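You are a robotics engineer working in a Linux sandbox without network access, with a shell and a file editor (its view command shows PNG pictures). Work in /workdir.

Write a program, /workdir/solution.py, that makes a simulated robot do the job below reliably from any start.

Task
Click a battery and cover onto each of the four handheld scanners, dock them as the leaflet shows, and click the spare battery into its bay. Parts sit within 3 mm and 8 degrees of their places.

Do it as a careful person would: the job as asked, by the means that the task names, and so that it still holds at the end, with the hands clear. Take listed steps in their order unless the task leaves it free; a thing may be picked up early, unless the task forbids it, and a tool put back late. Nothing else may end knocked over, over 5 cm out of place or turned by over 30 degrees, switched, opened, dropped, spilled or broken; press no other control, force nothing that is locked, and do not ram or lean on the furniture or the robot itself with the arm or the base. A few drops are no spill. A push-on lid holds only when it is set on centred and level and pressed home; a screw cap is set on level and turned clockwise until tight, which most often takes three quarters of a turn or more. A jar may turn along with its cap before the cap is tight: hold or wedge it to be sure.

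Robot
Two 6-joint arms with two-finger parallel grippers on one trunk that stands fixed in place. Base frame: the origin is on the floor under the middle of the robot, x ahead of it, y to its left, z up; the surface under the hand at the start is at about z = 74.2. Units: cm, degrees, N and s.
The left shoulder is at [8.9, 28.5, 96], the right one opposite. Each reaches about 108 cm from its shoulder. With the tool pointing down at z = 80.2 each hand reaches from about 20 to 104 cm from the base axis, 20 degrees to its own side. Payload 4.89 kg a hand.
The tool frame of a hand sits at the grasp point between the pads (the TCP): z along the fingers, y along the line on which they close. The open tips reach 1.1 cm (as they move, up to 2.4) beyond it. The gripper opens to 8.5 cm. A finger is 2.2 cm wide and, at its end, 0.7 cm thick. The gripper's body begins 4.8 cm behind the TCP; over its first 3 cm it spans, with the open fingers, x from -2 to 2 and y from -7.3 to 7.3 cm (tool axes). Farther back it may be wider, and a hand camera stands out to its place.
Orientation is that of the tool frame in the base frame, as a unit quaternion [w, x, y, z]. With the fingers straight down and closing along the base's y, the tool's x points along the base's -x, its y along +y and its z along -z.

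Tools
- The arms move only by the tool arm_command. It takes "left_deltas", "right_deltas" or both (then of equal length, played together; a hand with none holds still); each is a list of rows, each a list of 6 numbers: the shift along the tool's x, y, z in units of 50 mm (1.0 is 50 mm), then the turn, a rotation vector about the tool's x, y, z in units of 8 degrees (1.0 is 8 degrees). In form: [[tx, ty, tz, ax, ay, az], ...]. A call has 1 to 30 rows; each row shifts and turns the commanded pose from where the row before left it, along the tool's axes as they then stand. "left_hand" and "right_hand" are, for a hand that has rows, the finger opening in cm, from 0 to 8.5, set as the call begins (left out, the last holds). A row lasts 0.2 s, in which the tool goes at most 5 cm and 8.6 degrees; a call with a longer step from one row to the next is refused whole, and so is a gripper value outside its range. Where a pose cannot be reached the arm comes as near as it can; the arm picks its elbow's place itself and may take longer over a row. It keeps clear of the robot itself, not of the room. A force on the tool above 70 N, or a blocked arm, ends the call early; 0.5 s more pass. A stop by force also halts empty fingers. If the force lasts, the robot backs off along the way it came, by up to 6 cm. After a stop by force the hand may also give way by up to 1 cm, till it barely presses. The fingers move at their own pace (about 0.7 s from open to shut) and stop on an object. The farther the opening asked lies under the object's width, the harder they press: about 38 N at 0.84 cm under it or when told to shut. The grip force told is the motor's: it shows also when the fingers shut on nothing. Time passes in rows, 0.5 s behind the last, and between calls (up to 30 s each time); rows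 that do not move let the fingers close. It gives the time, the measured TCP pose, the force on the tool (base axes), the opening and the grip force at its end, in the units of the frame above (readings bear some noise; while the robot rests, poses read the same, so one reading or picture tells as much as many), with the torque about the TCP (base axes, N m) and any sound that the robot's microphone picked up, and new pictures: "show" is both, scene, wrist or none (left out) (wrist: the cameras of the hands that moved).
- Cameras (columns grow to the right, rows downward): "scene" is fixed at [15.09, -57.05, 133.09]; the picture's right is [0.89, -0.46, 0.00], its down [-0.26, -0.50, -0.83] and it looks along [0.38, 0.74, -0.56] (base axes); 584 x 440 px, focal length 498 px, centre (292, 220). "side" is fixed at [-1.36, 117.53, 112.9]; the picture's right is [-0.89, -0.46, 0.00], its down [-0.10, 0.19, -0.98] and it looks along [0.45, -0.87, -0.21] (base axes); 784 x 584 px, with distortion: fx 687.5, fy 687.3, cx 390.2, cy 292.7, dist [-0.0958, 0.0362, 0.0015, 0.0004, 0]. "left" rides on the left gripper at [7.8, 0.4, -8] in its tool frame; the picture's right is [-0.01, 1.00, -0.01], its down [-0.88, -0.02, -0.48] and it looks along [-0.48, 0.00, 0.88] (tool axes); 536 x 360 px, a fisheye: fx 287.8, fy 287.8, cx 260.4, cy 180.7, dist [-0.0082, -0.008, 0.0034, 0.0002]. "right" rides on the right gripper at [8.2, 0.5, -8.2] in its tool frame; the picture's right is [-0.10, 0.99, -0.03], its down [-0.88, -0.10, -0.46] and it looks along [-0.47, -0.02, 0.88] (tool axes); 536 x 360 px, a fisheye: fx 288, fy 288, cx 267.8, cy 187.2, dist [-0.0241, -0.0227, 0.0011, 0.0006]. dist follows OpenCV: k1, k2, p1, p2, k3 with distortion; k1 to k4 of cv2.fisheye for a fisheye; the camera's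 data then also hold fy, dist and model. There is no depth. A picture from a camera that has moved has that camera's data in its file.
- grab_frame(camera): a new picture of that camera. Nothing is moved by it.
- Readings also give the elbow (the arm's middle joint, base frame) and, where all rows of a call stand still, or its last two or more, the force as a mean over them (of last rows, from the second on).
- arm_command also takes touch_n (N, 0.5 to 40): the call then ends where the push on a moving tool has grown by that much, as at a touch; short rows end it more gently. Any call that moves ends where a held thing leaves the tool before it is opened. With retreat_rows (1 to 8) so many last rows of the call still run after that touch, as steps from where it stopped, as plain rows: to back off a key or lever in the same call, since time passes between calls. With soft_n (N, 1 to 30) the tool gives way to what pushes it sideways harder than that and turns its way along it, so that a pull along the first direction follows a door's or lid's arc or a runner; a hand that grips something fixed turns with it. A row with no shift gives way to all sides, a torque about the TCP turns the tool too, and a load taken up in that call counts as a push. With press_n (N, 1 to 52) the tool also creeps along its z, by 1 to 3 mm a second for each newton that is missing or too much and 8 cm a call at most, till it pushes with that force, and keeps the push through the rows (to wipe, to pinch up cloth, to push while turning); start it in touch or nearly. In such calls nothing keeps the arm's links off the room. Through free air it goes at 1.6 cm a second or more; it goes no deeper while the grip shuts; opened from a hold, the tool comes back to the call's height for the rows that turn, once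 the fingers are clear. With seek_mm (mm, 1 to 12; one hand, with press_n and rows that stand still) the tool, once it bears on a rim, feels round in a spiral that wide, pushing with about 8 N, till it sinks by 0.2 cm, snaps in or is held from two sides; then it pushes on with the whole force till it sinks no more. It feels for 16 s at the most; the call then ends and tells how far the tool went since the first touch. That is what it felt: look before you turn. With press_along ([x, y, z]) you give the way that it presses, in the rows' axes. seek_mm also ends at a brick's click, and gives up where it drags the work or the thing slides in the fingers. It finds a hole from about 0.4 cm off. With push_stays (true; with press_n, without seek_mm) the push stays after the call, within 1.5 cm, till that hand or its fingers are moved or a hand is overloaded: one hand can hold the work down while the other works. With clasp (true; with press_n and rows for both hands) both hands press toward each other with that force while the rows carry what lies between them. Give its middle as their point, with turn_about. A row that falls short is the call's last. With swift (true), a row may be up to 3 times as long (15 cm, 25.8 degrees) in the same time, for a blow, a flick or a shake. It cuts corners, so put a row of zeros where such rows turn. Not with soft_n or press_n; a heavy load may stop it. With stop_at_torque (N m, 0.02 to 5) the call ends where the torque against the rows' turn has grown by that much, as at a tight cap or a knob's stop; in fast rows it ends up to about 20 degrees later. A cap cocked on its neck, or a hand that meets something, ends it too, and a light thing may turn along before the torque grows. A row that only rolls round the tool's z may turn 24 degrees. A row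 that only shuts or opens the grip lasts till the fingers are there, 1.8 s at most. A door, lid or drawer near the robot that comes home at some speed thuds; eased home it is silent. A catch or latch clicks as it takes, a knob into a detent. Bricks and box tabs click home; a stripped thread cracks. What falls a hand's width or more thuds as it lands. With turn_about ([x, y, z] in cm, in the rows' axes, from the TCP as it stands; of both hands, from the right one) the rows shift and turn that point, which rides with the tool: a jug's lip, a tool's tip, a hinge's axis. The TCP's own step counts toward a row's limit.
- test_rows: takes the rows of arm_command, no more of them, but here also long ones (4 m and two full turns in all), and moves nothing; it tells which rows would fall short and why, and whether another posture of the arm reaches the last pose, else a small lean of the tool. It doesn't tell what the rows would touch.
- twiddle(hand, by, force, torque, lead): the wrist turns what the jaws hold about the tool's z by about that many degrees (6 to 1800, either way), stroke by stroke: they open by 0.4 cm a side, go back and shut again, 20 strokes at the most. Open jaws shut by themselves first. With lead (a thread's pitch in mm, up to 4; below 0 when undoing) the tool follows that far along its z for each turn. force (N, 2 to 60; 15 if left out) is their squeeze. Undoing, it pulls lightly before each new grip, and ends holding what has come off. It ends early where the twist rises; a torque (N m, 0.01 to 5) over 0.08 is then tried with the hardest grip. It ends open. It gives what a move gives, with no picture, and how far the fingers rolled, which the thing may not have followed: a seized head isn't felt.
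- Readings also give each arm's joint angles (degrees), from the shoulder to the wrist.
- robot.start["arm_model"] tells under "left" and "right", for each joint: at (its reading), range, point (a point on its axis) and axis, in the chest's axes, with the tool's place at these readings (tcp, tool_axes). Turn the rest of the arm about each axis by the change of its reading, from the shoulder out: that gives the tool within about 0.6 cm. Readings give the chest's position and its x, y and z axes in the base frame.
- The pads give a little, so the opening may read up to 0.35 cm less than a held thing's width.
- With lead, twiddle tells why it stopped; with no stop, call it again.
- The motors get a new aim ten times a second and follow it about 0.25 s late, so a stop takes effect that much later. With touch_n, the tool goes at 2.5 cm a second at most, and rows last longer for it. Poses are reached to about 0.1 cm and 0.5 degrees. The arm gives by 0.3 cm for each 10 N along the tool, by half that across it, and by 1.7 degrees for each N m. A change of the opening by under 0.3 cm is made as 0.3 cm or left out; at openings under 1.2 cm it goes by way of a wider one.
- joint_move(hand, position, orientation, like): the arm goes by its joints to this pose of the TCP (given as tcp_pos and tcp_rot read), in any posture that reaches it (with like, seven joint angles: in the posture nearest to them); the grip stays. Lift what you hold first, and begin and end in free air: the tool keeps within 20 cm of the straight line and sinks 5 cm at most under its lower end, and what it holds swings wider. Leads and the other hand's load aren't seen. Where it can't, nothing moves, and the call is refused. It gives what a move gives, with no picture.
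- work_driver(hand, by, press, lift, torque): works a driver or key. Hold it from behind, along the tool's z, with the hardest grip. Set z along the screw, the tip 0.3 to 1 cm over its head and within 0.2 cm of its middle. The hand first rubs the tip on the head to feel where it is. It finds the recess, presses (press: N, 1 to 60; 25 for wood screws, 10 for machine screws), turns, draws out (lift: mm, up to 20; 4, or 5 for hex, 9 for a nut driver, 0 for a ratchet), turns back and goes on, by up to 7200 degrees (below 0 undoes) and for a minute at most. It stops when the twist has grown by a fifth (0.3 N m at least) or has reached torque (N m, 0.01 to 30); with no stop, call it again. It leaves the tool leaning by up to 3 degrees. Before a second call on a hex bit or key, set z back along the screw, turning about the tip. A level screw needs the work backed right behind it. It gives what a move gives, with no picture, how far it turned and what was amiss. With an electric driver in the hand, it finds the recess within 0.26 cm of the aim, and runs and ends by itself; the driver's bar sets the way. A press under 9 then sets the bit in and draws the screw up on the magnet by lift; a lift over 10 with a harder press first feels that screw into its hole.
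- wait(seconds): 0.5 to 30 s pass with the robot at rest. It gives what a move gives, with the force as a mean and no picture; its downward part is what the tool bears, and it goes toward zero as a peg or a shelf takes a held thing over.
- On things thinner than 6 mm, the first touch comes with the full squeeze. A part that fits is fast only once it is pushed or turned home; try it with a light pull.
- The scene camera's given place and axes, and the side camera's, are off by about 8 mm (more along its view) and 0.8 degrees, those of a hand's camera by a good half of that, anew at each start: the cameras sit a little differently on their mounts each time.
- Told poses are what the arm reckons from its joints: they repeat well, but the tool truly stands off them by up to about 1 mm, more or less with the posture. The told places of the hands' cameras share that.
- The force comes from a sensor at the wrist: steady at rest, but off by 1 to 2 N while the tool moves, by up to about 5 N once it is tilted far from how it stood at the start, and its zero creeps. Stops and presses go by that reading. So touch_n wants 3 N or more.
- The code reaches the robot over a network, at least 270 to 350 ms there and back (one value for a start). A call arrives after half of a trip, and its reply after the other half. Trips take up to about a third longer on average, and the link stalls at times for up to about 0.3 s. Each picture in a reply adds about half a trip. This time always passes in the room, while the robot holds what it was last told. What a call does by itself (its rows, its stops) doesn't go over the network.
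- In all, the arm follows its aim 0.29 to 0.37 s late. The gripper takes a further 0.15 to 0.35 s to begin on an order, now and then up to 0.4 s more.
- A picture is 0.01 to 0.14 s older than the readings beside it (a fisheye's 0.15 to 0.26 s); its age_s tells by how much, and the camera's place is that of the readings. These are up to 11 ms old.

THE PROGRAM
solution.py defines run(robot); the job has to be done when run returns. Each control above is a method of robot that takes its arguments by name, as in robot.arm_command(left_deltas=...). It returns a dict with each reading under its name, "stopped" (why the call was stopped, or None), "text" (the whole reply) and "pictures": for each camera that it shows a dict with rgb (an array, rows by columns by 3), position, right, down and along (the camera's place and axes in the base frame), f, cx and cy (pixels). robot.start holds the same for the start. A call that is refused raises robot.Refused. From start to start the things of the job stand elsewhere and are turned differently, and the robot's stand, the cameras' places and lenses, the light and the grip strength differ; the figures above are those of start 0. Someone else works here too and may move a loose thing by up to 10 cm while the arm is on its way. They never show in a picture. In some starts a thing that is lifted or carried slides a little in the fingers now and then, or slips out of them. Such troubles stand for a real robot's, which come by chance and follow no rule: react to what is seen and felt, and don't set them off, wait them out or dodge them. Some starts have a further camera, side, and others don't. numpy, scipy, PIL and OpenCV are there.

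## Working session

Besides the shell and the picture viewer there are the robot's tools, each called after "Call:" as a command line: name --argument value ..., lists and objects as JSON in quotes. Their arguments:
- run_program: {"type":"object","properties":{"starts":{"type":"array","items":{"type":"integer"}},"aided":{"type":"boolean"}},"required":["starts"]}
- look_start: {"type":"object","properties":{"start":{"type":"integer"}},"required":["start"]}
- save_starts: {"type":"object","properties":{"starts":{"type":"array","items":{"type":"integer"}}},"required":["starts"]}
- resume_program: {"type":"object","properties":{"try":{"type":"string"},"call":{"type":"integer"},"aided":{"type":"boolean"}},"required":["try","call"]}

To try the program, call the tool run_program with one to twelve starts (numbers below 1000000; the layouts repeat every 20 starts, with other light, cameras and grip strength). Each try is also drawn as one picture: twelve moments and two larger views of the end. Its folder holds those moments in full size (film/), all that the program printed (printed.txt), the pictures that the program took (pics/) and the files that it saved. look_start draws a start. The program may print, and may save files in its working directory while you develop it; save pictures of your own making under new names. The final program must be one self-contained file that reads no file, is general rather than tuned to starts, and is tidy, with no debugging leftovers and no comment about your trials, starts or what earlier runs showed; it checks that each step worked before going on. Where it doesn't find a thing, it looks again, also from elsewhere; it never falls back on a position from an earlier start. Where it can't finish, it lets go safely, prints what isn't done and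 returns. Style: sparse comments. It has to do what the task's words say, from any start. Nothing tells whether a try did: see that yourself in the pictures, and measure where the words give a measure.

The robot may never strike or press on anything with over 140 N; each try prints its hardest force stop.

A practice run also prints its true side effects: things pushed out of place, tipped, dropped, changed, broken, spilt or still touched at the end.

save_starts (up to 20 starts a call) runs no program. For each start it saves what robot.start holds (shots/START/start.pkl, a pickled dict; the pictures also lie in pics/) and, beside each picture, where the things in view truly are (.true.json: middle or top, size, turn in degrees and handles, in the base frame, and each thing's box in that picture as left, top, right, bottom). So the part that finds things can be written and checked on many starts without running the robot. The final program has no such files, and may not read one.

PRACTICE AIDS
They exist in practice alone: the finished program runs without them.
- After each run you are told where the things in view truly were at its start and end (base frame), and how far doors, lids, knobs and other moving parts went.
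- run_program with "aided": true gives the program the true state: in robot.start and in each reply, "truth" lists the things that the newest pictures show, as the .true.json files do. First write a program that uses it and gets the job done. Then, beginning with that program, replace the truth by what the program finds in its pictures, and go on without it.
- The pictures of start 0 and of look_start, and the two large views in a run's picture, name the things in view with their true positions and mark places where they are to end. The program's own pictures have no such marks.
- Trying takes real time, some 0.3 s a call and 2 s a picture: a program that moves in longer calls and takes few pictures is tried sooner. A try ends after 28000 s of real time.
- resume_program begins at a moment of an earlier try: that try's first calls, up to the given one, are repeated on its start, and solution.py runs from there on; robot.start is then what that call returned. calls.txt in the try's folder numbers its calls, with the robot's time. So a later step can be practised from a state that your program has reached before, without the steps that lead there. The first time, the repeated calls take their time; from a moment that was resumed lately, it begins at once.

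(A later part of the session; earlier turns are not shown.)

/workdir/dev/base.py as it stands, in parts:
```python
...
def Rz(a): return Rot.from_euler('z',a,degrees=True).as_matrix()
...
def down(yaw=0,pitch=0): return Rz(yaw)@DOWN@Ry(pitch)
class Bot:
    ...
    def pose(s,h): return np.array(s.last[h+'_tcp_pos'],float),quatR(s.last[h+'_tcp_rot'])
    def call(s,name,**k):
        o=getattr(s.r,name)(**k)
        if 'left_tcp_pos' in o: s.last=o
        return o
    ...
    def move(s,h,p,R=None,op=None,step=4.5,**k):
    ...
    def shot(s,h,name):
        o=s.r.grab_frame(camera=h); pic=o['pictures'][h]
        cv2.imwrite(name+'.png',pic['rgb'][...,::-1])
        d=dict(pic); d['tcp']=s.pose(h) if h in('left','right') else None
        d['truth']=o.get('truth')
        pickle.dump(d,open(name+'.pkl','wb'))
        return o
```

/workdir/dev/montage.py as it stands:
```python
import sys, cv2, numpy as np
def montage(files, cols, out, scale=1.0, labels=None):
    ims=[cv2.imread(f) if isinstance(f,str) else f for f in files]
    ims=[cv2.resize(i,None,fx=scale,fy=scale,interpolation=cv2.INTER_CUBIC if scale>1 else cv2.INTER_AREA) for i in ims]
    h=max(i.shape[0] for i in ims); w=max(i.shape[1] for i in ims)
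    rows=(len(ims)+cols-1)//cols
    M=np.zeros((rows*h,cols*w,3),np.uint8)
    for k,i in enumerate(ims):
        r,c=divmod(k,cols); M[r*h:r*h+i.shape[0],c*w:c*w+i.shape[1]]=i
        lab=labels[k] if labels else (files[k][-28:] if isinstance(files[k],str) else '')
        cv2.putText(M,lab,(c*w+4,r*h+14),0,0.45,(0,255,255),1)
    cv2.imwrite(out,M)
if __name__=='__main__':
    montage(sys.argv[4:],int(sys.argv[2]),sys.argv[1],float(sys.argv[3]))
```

View /workdir/tmp/m1.png

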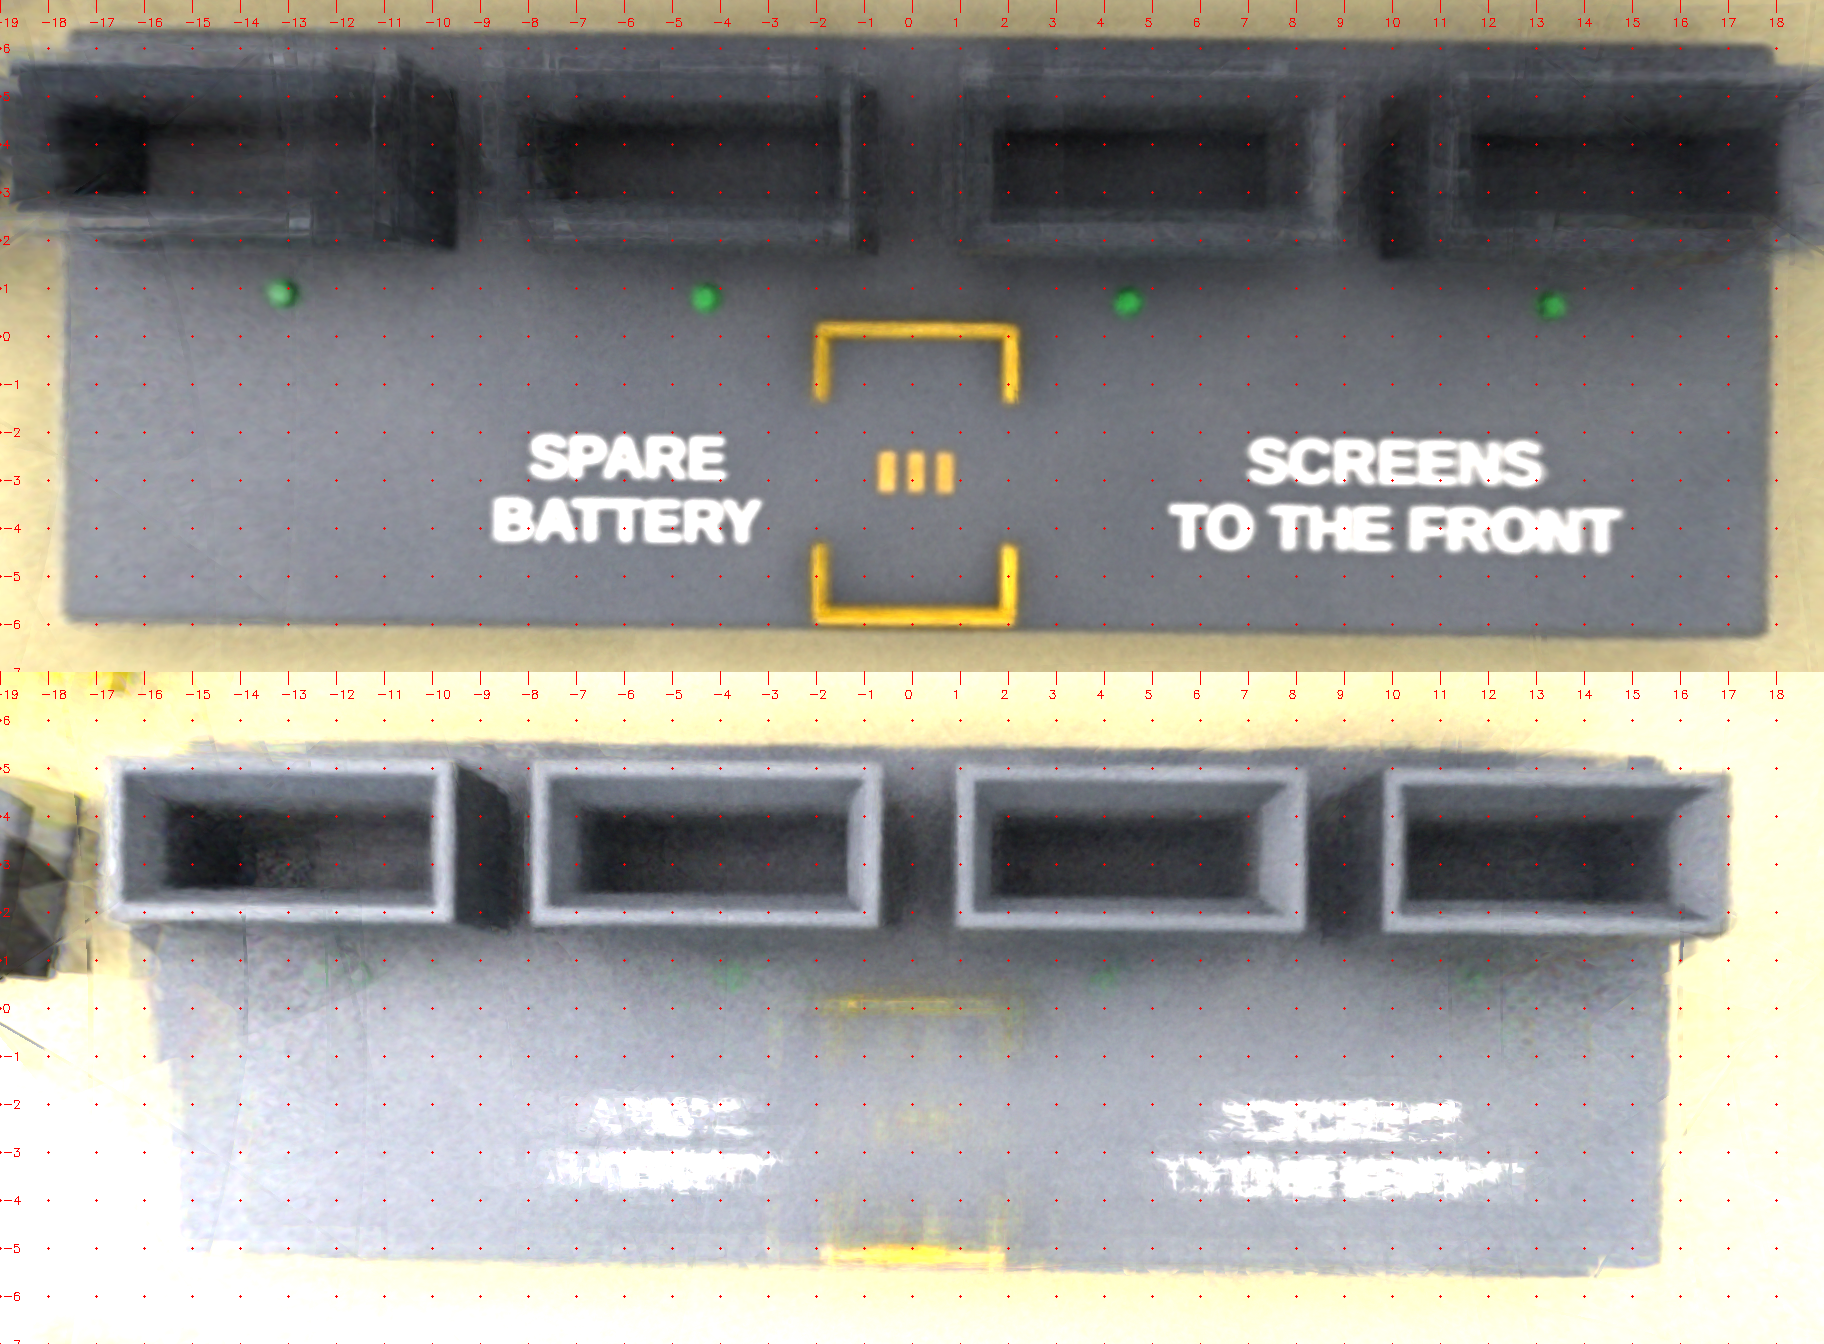

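View /workdir/tmp/m2.png

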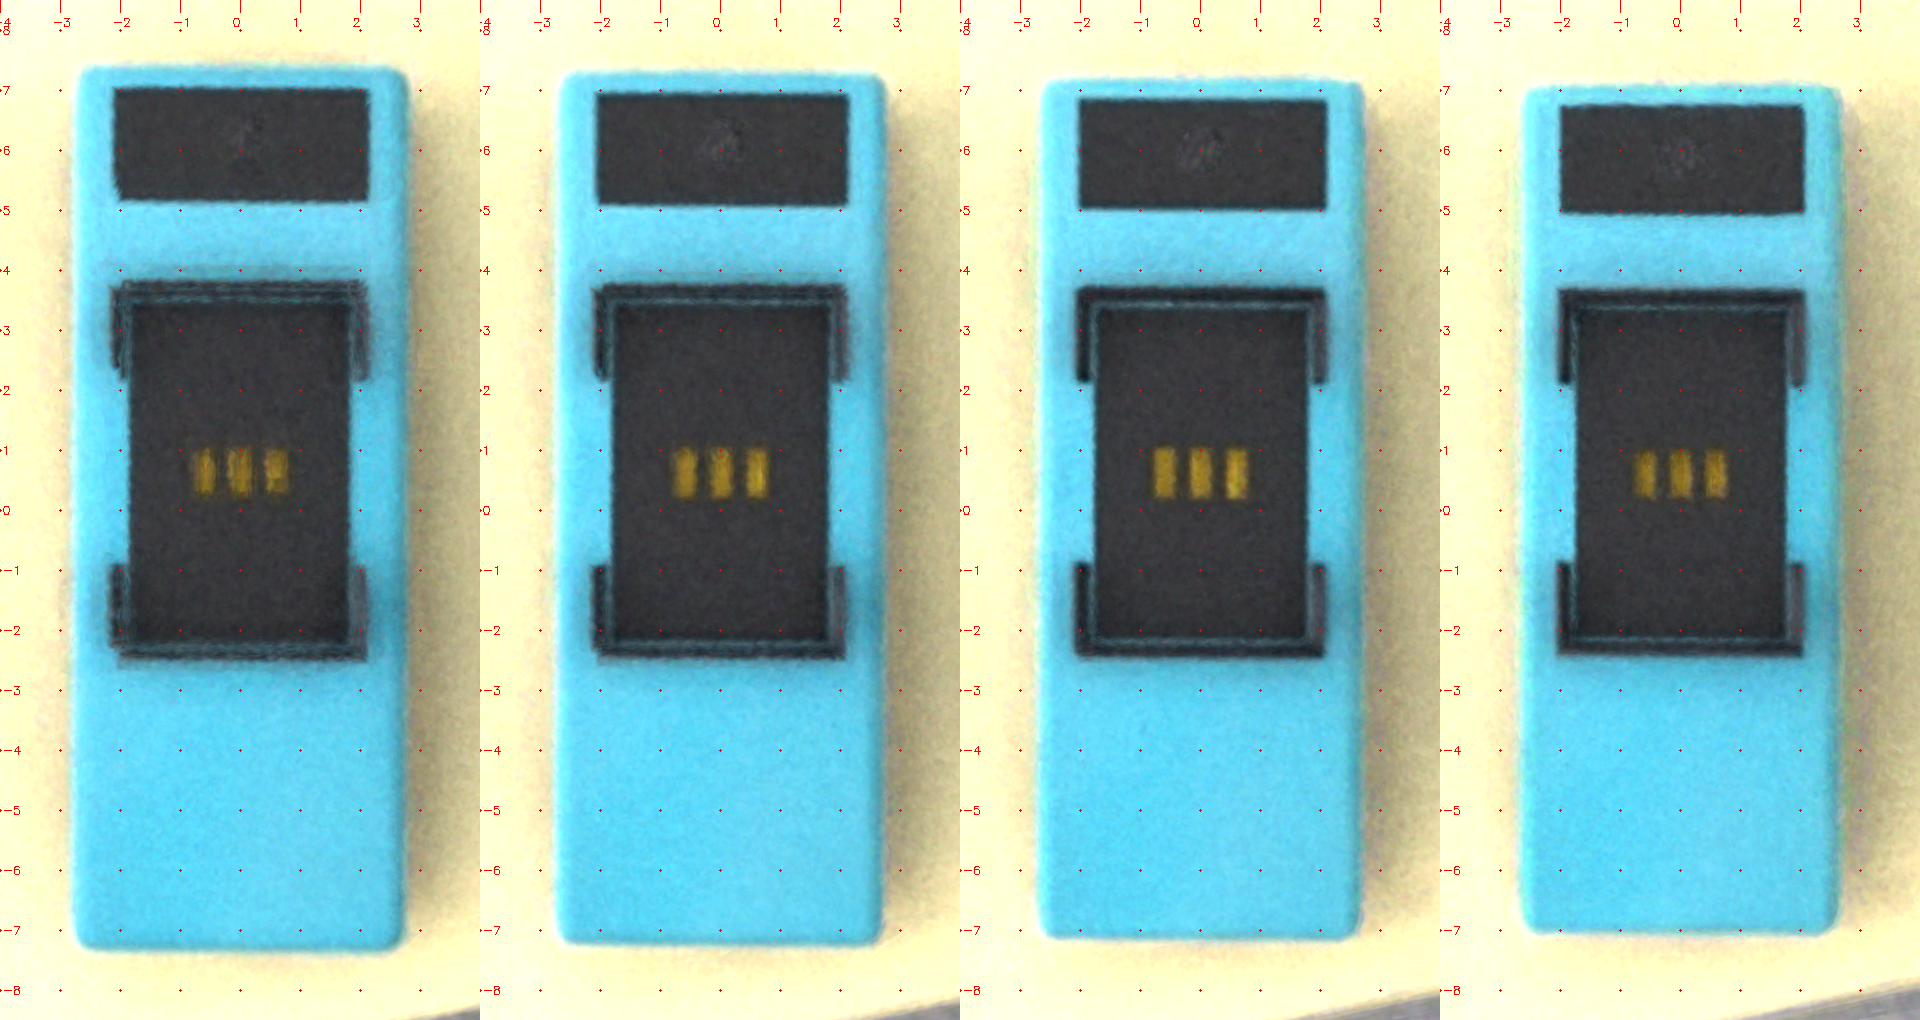

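```bash
cd /workdir; cat > dev/ex3.py <<'E'
def brief(tag,o,h='left'):
    keep=[l for l in o['text'].split('\n') if not any(l.startswith(k) for k in ('right' if h=='left' else 'left','chest',h+'_joint',h+'_elbow',h+' joints'))]
    print(tag,'|',' ; '.join(keep),'| stopped:',o['stopped'],[k for k in o if not k.startswith(('left','right','chest'))])
def tip(op): return 1.1+np.sqrt(33.05-(op/2-0.55)**2)-4.4
def run(robot):
    b=Bot(robot); h='left'; Z=74.8
    b.move('right',[45,-40,105])
    def go(p,R=None,**k):
        b.move(h,p,R,**k); b.call('wait',seconds=0.5); o=b.move(h,p,R); b.call('wait',seconds=0.5); print('  at',b.pose(h)[0],'want',np.round(p,2)); return o
    def still(n=3,**k): return b.call('arm_command',left_deltas=[[0]*6]*n,**k)
    def tr(name):
        o=b.shot(h,name); print(name,[(t['name'][-7:],t['centre'],t.get('yaw'),t.get('tilt')) for t in o['truth'] if np.hypot(t['centre'][0]-b.pose(h)[0][0],t['centre'][1]-b.pose(h)[0][1])<6])
    bay=np.array([47.4,24.0,0])+Rz(-97.1)@[0,0.65,0]
    for name,c,yaw,w,hh in (('bat',[45.2,35.3],90,3.6,1.3),('cov',[53.5,45.5],42,4.7,1.7)):
        zt=Z+0.35+tip(w)
        go([*c,zt+5],down(yaw),op=w+2); go([*c,zt]); tr(name+'0')
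        brief('grip',still(1,left_hand=0)); tr(name+'1')
        go([*c,zt+5]); tr(name+'2')
        go([*bay[:2],zt+5],down(-7.1)); tr(name+'3')
        go([*bay[:2],zt+2.0+(0.7 if name=='bat' else 1.8)]); tr(name+'4')
        brief('touch',b.move(h,[*bay[:2],zt+1.7],step=0.2,touch_n=4)); tr(name+'5')
        for f in (10,20,30,40,50):
            o=still(5,press_n=f); brief('press %d'%f,o)
            if 'click' in o['text']: break
        tr(name+'6')
        brief('rest',b.call('wait',seconds=0.5))
        brief('open',still(1,left_hand=w+1.5))
        go([*bay[:2],zt+7]); tr(name+'7')
E
cat dev/base.py dev/ex3.py > solution.py
```

```text
(no output)
```

Call:
run_program --starts '[11]' --aided true

```text
start 11: the program ran to its end; ended at 112 s after 83 calls; force stops 0; side effects: none; picture: runs/005_start11/film.png
truly, at the start (base frame, cm): charging dock middle [69.1, 14.1, 76.9], turned -86.0 degrees; handheld scanner middle [47.4, 24.0, 75.9], turned -97.0 degrees; handheld scanner middle [49.1, 14.4, 75.9], turned -99.0 degrees; handheld scanner middle [50.1, 2.0, 75.9], turned -94.0 degrees; handheld scanner middle [51.8, -7.8, 75.9], turned -71.0 degrees; scanner battery middle [45.2, 35.3, 75.5], turned 0.0 degrees; scanner battery middle [55.5, 33.5, 75.5], turned 107.0 degrees; scanner battery middle [55.3, -15.3, 75.5], turned -156.0 degrees; scanner battery middle [79.7, -19.0, 75.5], turned -93.0 degrees; scanner battery middle [77.7, 36.8, 75.5], turned -7.0 degrees; battery cover middle [47.2, -18.4, 75.7], turned -1.0 degrees; battery cover middle [71.1, 39.0, 75.7], turned -6.0 degrees; battery cover middle [64.2, -16.7, 75.7], turned 5.0 degrees; battery cover middle [53.5, 45.5, 75.7], turned 132.0 degrees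; small parcel middle [58.2, -30.6, 78.8], turned -92.0 degrees; small parcel middle [58.1, -38.7, 79.4], turned -91.0 degrees
truly, at the end (base frame, cm): charging dock middle [69.1, 14.1, 76.9], turned -86.0 degrees; handheld scanner middle [47.8, 24.1, 75.9], turned -97.0 degrees; handheld scanner middle [49.1, 14.4, 75.9], turned -99.0 degrees; handheld scanner middle [50.1, 2.0, 75.9], turned -94.0 degrees; handheld scanner middle [51.8, -7.8, 75.9], turned -71.0 degrees; scanner battery middle [48.4, 24.0, 77.3], turned -97.0 degrees; scanner battery middle [55.5, 33.5, 75.5], turned 107.0 degrees; scanner battery middle [55.3, -15.3, 75.5], turned -156.0 degrees; scanner battery middle [79.7, -19.0, 75.5], turned -93.0 degrees; scanner battery middle [77.7, 36.8, 75.5], turned -7.0 degrees; battery cover middle [47.2, -18.4, 75.7], turned -1.0 degrees; battery cover middle [71.1, 39.0, 75.7], turned -6.0 degrees; battery cover middle [64.2, -16.7, 75.7], turned 5.0 degrees; battery cover middle [48.4, 24.0, 77.5], turned 83.0 degrees; orange plug middle [47.7, 50.0, 75.4], turned -37.0 degrees; small parcel middle [58.1, -38.7, 79.4], turned -91.0 degrees
[-0.8, 0.8, 9.1] ; left_mean force: [0.16, 0.02, 8.19] ; left_torque: [-0.02, 0.1, 0.0] ; left_opening: 4.76 ; left_grip_force: 73.7 | stopped: None ['stopped', 'text', 'clock', 'truth', 'pictures']
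press 20 | clock: 96.3 ; left_tcp_pos: [48.15, 23.9, 79.11] ; left_tcp_rot: [-0.001, 0.06, 0.998, 0.001] ; left_wrist_force: [-2.8, 1.5, 19.3] ; left_mean force: [-1.78, 0.78, 16.68] ; left_torque: [0.03, 0.22, 0.0] ; left_opening: 4.76 ; left_grip_force: 73.8 ; heard: snap | stopped: None ['stopped', 'text', 'clock', 'heard', 'truth', 'pictures']
press 30 | clock: 98.2 ; left_tcp_pos: [48.2, 23.87, 79.11] ; left_tcp_rot: [-0.001, 0.061, 0.998, 0.001] ; left_wrist_force: [1.7, 1.0, 25.3] ; left_mean force: [-1.69, 1.8, 28.12] ; left_torque: [0.12, 0.74, -0.01] ; left_opening: 4.76 ; left_grip_force: 74.2 | stopped: None ['stopped', 'text', 'clock', 'truth', 'pictures']
press 40 | clock: 100.1 ; left_tcp_pos: [48.23, 23.86, 79.11] ; left_tcp_rot: [-0.001, 0.061, 0.998, 0.001] ; left_wrist_force: [-4.3, 0.0, 41.0] ; left_mean force: [-2.34, 0.99, 38.44] ; left_torque: [-0.01, 0.12, -0.01] ; left_opening: 4.76 ; left_grip_force: 74.1 | stopped: None ['stopped', 'text', 'clock', 'truth', 'pictures']
press 50 | clock: 102.0 ; left_tcp_pos: [48.28, 23.85, 79.1] ; left_tcp_rot: [-0.001, 0.061, 0.998, 0.001] ; left_wrist_force: [-9.1, 1.1, 59.3] ; left_mean force: [-3.14, 0.16, 48.33] ; left_torque: [0.08, 0.41, 0.0] ; left_opening: 4.76 ; left_grip_force: 74.3 | stopped: None ['stopped', 'text', 'clock', 'truth', 'pictures']
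cov6 [('scanner', [47.7, 24.0, 75.9], -97.0, 0), ('battery', [48.3, 23.9, 77.3], -97.0, 0), ('y cover', [48.3, 23.9, 77.5], 83.0, 0)]
rest | clock: 103.7 ; left_tcp_pos: [48.3, 23.86, 79.12] ; left_tcp_rot: [0.0, 0.061, 0.998, 0.001] ; left_wrist_force: [4.4, -0.8, 42.0] ; left_mean force: [-2.79, 0.09, 50.09] ; left_torque: [0.23, 1.12, 0.0] ; left_opening: 4.76 ; left_grip_force: 73.7 | stopped: None ['stopped', 'text', 'clock', 'truth', 'pictures']
open | clock: 106.2 ; left_tcp_pos: [48.35, 23.93, 79.11] ; left_tcp_rot: [-0.001, 0.06, 0.998, 0.0] ; left_wrist_force: [-0.3, -0.4, 0.0] ; left_mean force: [-0.07, -0.68, 0.2] ; left_torque: [0.05, -0.04, 0.0] ; left_opening: 6.2 ; left_grip_force: 0.1 | stopped: None ['stopped', 'text', 'clock', 'truth', 'pictures']
  at [48.02 23.95 84.3 ] want [48.05 23.92 84.31]
cov7 [('scanner', [47.8, 24.1, 75.9], -97.0, 0), ('battery', [48.4, 24.0, 77.3], -97.0, 0), ('y cover', [48.4, 24.0, 77.5], 83.0, 0)]
```

```bash
cd /workdir/runs/005_start11; cut -c1-330 printed.txt | sed 's/left_//g'; python3 ../../dev/montage.py ../../tmp/m1.png 4 0.9 bat?.png cov?.png
```

```text
  at [45.22 35.33 82.42] want [45.2  35.3  82.46]
  at [45.21 35.27 77.51] want [45.2  35.3  77.46]
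bat0 [('battery', [45.2, 35.3, 75.5], 0.0, 0)]
grip | clock: 17.1 ; tcp_pos: [45.21, 35.27, 77.51] ; tcp_rot: [0.001, -0.707, 0.707, 0.002] ; wrist_force: [0.6, 0.1, 2.3] ; mean force: [0.04, -0.22, 1.74] ; torque: [-0.05, 0.07, 0.01] ; opening: 3.6 ; grip_force: 72.9 | stopped: None ['stopped', 'text', 'clock', 'truth', 'pictures']
bat1 [('battery', [45.2, 35.3, 75.5], 0.0, 0)]
  at [45.21 35.27 82.46] want [45.2  35.3  82.46]
bat2 [('battery', [45.1, 35.3, 80.4], 0.0, 0)]
  at [47.99 23.91 82.39] want [48.05 23.92 82.46]
bat3 [('scanner', [47.4, 24.0, 75.9], -97.0, 0), ('battery', [48.0, 24.0, 80.4], -97.0, 0)]
  at [48.09 23.98 80.21] want [48.05 23.92 80.16]
bat4 [('scanner', [47.4, 24.0, 75.9], -97.0, 0), ('battery', [48.1, 24.0, 78.2], -97.0, 0)]
stopped stopped in row 6 (left hand): the force on the tool changed by as much as was asked; the commanded pose now lies on the row's line, as far along as the tool got
touch | clock: 37.9 ; tcp_pos: [48.07, 23.89, 79.47] ; tcp_rot: [0.001, 0.062, 0.998, 0.001] ; wrist_force: [0.0, -0.3, 1.1] ; torque: [0.04, -0.02, 0.01] ; opening: 3.6 ; grip_force: 73.6 ; stopped in row 6 (left hand): the force on the tool changed by as much as was asked; the commanded pose now l
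bat5 [('scanner', [47.5, 24.0, 75.9], -97.0, 0), ('battery', [48.0, 23.9, 77.4], -97.0, 0)]
press 10 | clock: 40.3 ; tcp_pos: [48.11, 23.91, 79.45] ; tcp_rot: [0.003, 0.062, 0.998, 0.0] ; wrist_force: [0.1, -1.0, 8.3] ; mean force: [-0.58, -0.45, 8.08] ; torque: [0.06, -0.04, 0.01] ; opening: 3.6 ; grip_force: 73.6 | stopped: None ['stopped', 'text', 'clock', 'truth', 'pictures']
press 20 | clock: 42.2 ; tcp_pos: [48.16, 23.93, 79.35] ; tcp_rot: [0.003, 0.062, 0.998, 0.001] ; wrist_force: [0.1, 0.2, 17.7] ; mean force: [-0.98, 0.59, 16.55] ; torque: [0.17, 0.02, -0.01] ; opening: 3.6 ; grip_force: 73.2 ; heard: snap | stopped: None ['stopped', 'text', 'clock', 'heard', 
press 30 | clock: 44.1 ; tcp_pos: [48.16, 23.93, 79.35] ; tcp_rot: [0.003, 0.062, 0.998, 0.001] ; wrist_force: [-2.5, 1.2, 29.1] ; mean force: [-2.31, 1.41, 27.81] ; torque: [0.22, 0.11, 0.02] ; opening: 3.6 ; grip_force: 74.1 | stopped: None ['stopped', 'text', 'clock', 'truth', 'pictures']
press 40 | clock: 46.0 ; tcp_pos: [48.16, 23.93, 79.35] ; tcp_rot: [0.003, 0.062, 0.998, 0.001] ; wrist_force: [-5.0, 2.0, 39.8] ; mean force: [-4.48, 1.98, 37.66] ; torque: [0.21, 0.19, 0.02] ; opening: 3.6 ; grip_force: 73.4 | stopped: None ['stopped', 'text', 'clock', 'truth', 'pictures']
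press 50 | clock: 48.0 ; tcp_pos: [48.17, 23.93, 79.34] ; tcp_rot: [0.004, 0.062, 0.998, 0.001] ; wrist_force: [-6.8, 2.5, 48.1] ; mean force: [-6.7, 2.52, 47.7] ; torque: [0.18, 0.25, 0.02] ; opening: 3.6 ; grip_force: 72.6 | stopped: None ['stopped', 'text', 'clock', 'truth', 'pictures']
bat6 [('scanner', [47.5, 24.0, 75.9], -97.0, 0), ('battery', [48.1, 24.0, 77.3], -97.0, 0)]
rest | clock: 49.7 ; tcp_pos: [48.17, 23.93, 79.34] ; tcp_rot: [0.004, 0.062, 0.998, 0.001] ; wrist_force: [-6.7, 2.4, 48.0] ; mean force: [-6.68, 2.46, 48.17] ; torque: [0.18, 0.25, 0.03] ; opening: 3.6 ; grip_force: 73.5 | stopped: None ['stopped', 'text', 'clock', 'truth', 'pictures']
open | clock: 52.1 ; tcp_pos: [48.19, 24.0, 79.34] ; tcp_rot: [0.003, 0.062, 0.998, 0.002] ; wrist_force: [0.1, 0.4, 0.1] ; mean force: [0.2, 0.28, 0.36] ; torque: [-0.05, 0.02, 0.02] ; opening: 5.16 ; grip_force: 0.1 | stopped: None ['stopped', 'text', 'clock', 'truth', 'pictures']
  at [48.06 23.96 84.47] want [48.05 23.92 84.46]
bat7 [('scanner', [47.6, 24.1, 75.9], -97.0, 0), ('battery', [48.2, 24.0, 77.3], -97.0, 0)]
  at [53.53 45.49 82.32] want [53.5  45.5  82.31]
  at [53.51 45.54 77.3 ] want [53.5  45.5  77.31]
cov0 [('y cover', [53.5, 45.5, 75.7], 132.0, 0)]
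grip | clock: 71.5 ; tcp_pos: [53.51, 45.54, 77.31] ; tcp_rot: [-0.002, -0.36, 0.933, 0.0] ; wrist_force: [-0.3, -0.6, 0.2] ; mean force: [0.05, -0.32, 0.24] ; torque: [0.07, -0.05, 0.01] ; opening: 4.76 ; grip_force: 74.1 | stopped: None ['stopped', 'text', 'clock', 'truth', 'pictures']
cov1 [('y cover', [53.5, 45.6, 75.7], 132.0, 0)]
  at [53.53 45.53 82.29] want [53.5  45.5  82.31]
cov2 [('y cover', [53.5, 45.6, 80.7], 132.0, 0)]
  at [48.05 23.94 82.38] want [48.05 23.92 82.31]
cov3 [('scanner', [47.6, 24.1, 75.9], -97.0, 0), ('battery', [48.2, 24.0, 77.3], -97.0, 0), ('y cover', [48.0, 24.0, 80.7], 83.0, 0)]
  at [48.05 23.95 81.1 ] want [48.05 23.92 81.11]
cov4 [('scanner', [47.6, 24.1, 75.9], -97.0, 0), ('battery', [48.2, 24.0, 77.3], -97.0, 0), ('y cover', [48.0, 24.0, 79.5], 83.0, 0)]
stopped stopped in row 11 (left hand): the force on the tool changed by as much as was asked; the commanded pose now lies on the row's line, as far along as the tool got
touch | clock: 92.0 ; tcp_pos: [48.09, 23.88, 79.43] ; tcp_rot: [0.0, 0.06, 0.998, -0.001] ; wrist_force: [0.3, 0.4, -0.7] ; torque: [-0.05, 0.05, 0.0] ; opening: 4.76 ; grip_force: 74.0 ; stopped in row 11 (left hand): the force on the tool changed by as much as was asked; the commanded pose now li
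cov5 [('scanner', [47.4, 24.0, 75.9], -97.0, 0), ('battery', [48.0, 23.9, 77.3], -97.0, 0), ('y cover', [48.1, 23.9, 77.8], 83.0, 0)]
press 10 | clock: 94.3 ; tcp_pos: [48.08, 23.88, 79.21] ; tcp_rot: [0.001, 0.061, 0.998, 0.0] ; wrist_force: [-0.8, 0.8, 9.1] ; mean force: [0.16, 0.02, 8.19] ; torque: [-0.02, 0.1, 0.0] ; opening: 4.76 ; grip_force: 73.7 | stopped: None ['stopped', 'text', 'clock', 'truth', 'pictures']
press 20 | clock: 96.3 ; tcp_pos: [48.15, 23.9, 79.11] ; tcp_rot: [-0.001, 0.06, 0.998, 0.001] ; wrist_force: [-2.8, 1.5, 19.3] ; mean force: [-1.78, 0.78, 16.68] ; torque: [0.03, 0.22, 0.0] ; opening: 4.76 ; grip_force: 73.8 ; heard: snap | stopped: None ['stopped', 'text', 'clock', 'heard', '
press 30 | clock: 98.2 ; tcp_pos: [48.2, 23.87, 79.11] ; tcp_rot: [-0.001, 0.061, 0.998, 0.001] ; wrist_force: [1.7, 1.0, 25.3] ; mean force: [-1.69, 1.8, 28.12] ; torque: [0.12, 0.74, -0.01] ; opening: 4.76 ; grip_force: 74.2 | stopped: None ['stopped', 'text', 'clock', 'truth', 'pictures']
press 40 | clock: 100.1 ; tcp_pos: [48.23, 23.86, 79.11] ; tcp_rot: [-0.001, 0.061, 0.998, 0.001] ; wrist_force: [-4.3, 0.0, 41.0] ; mean force: [-2.34, 0.99, 38.44] ; torque: [-0.01, 0.12, -0.01] ; opening: 4.76 ; grip_force: 74.1 | stopped: None ['stopped', 'text', 'clock', 'truth', 'pictures
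press 50 | clock: 102.0 ; tcp_pos: [48.28, 23.85, 79.1] ; tcp_rot: [-0.001, 0.061, 0.998, 0.001] ; wrist_force: [-9.1, 1.1, 59.3] ; mean force: [-3.14, 0.16, 48.33] ; torque: [0.08, 0.41, 0.0] ; opening: 4.76 ; grip_force: 74.3 | stopped: None ['stopped', 'text', 'clock', 'truth', 'pictures']
cov6 [('scanner', [47.7, 24.0, 75.9], -97.0, 0), ('battery', [48.3, 23.9, 77.3], -97.0, 0), ('y cover', [48.3, 23.9, 77.5], 83.0, 0)]
rest | clock: 103.7 ; tcp_pos: [48.3, 23.86, 79.12] ; tcp_rot: [0.0, 0.061, 0.998, 0.001] ; wrist_force: [4.4, -0.8, 42.0] ; mean force: [-2.79, 0.09, 50.09] ; torque: [0.23, 1.12, 0.0] ; opening: 4.76 ; grip_force: 73.7 | stopped: None ['stopped', 'text', 'clock', 'truth', 'pictures']
open | clock: 106.2 ; tcp_pos: [48.35, 23.93, 79.11] ; tcp_rot: [-0.001, 0.06, 0.998, 0.0] ; wrist_force: [-0.3, -0.4, 0.0] ; mean force: [-0.07, -0.68, 0.2] ; torque: [0.05, -0.04, 0.0] ; opening: 6.2 ; grip_force: 0.1 | stopped: None ['stopped', 'text', 'clock', 'truth', 'pictures']
  at [48.02 23.95 84.3 ] want [48.05 23.92 84.31]
cov7 [('scanner', [47.8, 24.1, 75.9], -97.0, 0), ('battery', [48.4, 24.0, 77.3], -97.0, 0), ('y cover', [48.4, 24.0, 77.5], 83.0, 0)]
```

View /workdir/tmp/m1.png

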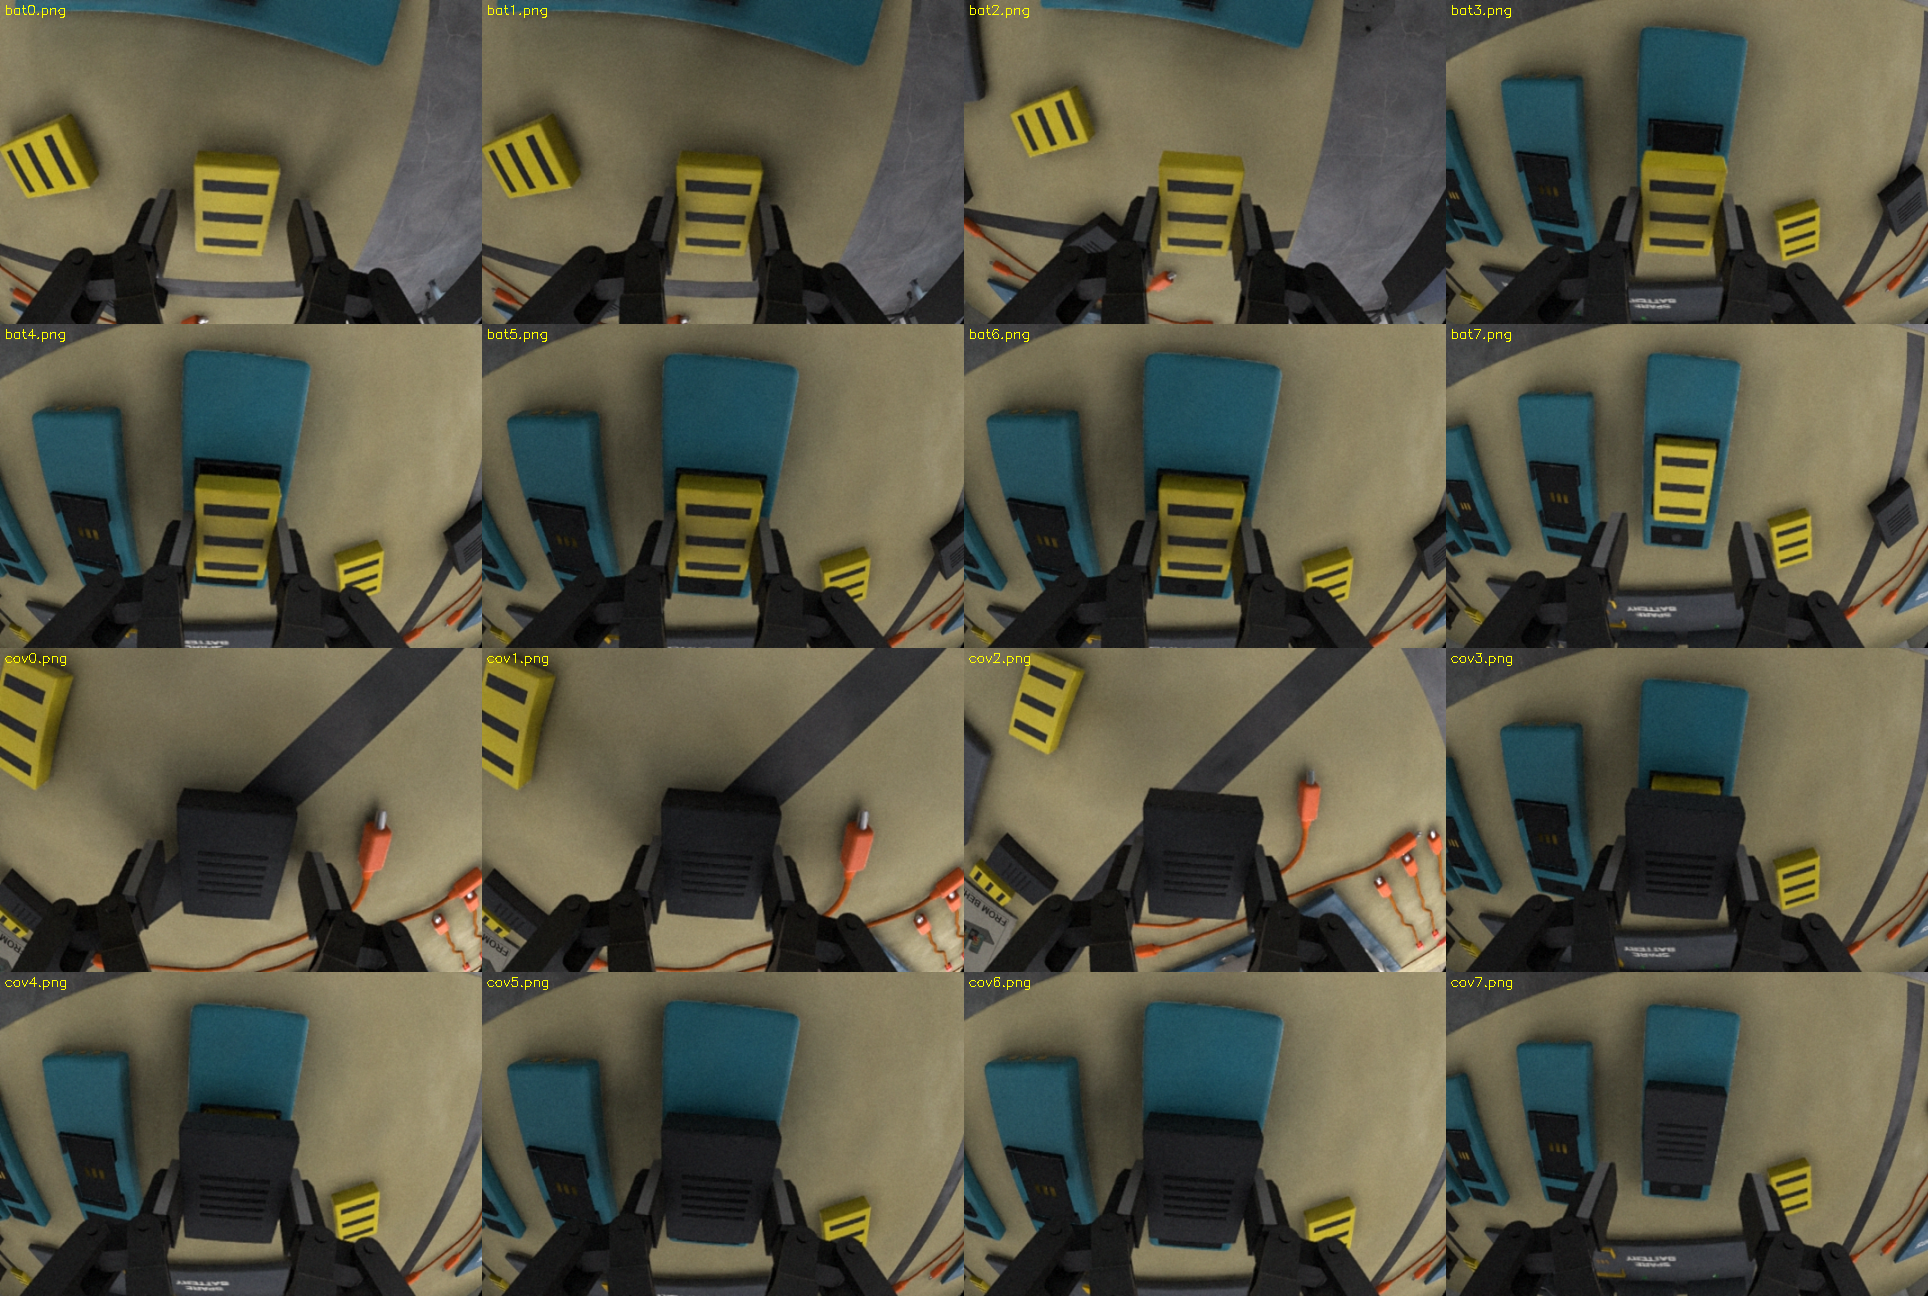

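Call:
save_starts --starts '[20,21,22,23,24,25,26,27,28,29,40,41,42,43,49,60,61,69,1001,1009]'

```text
shots/20: start.pkl, pics/000_scene.true.json, pics/000_right.true.json, pics/000_left.true.json, pics/000_side.true.json
shots/21: start.pkl, pics/000_scene.true.json, pics/000_right.true.json, pics/000_left.true.json, pics/000_side.true.json
shots/22: start.pkl, pics/000_scene.true.json, pics/000_right.true.json, pics/000_left.true.json, pics/000_side.true.json
shots/23: start.pkl, pics/000_scene.true.json, pics/000_right.true.json, pics/000_left.true.json, pics/000_side.true.json
shots/24: start.pkl, pics/000_scene.true.json, pics/000_right.true.json, pics/000_left.true.json, pics/000_side.true.json
shots/25: start.pkl, pics/000_scene.true.json, pics/000_right.true.json, pics/000_left.true.json, pics/000_side.true.json
shots/26: start.pkl, pics/000_scene.true.json, pics/000_right.true.json, pics/000_left.true.json, pics/000_side.true.json
shots/27: start.pkl, pics/000_scene.true.json, pics/000_right.true.json, pics/000_left.true.json, pics/000_side.true.json
shots/28: start.pkl, pics/000_scene.true.json, pics/000_right.true.json, pics/000_left.true.json, pics/000_side.true.json
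shots/29: start.pkl, pics/000_scene.true.json, pics/000_right.true.json, pics/000_left.true.json, pics/000_side.true.json
shots/40: start.pkl, pics/000_scene.true.json, pics/000_right.true.json, pics/000_left.true.json, pics/000_side.true.json
shots/41: start.pkl, pics/000_scene.true.json, pics/000_right.true.json, pics/000_left.true.json, pics/000_side.true.json
shots/42: start.pkl, pics/000_scene.true.json, pics/000_right.true.json, pics/000_left.true.json, pics/000_side.true.json
shots/43: start.pkl, pics/000_scene.true.json, pics/000_right.true.json, pics/000_left.true.json, pics/000_side.true.json
shots/49: start.pkl, pics/000_scene.true.json, pics/000_right.true.json, pics/000_left.true.json, pics/000_side.true.json
shots/60: start.pkl, pics/000_scene.true.json, pics/000_right.true.json, pics/000_left.true.json, pics/000_side.true.json
shots/61: start.pkl, pics/000_scene.true.json, pics/000_right.true.json, pics/000_left.true.json, pics/000_side.true.json
shots/69: start.pkl, pics/000_scene.true.json, pics/000_right.true.json, pics/000_left.true.json, pics/000_side.true.json
shots/1001: start.pkl, pics/000_scene.true.json, pics/000_right.true.json, pics/000_left.true.json, pics/000_side.true.json
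shots/1009: start.pkl, pics/000_scene.true.json, pics/000_right.true.json, pics/000_left.true.json, pics/000_side.true.json
```

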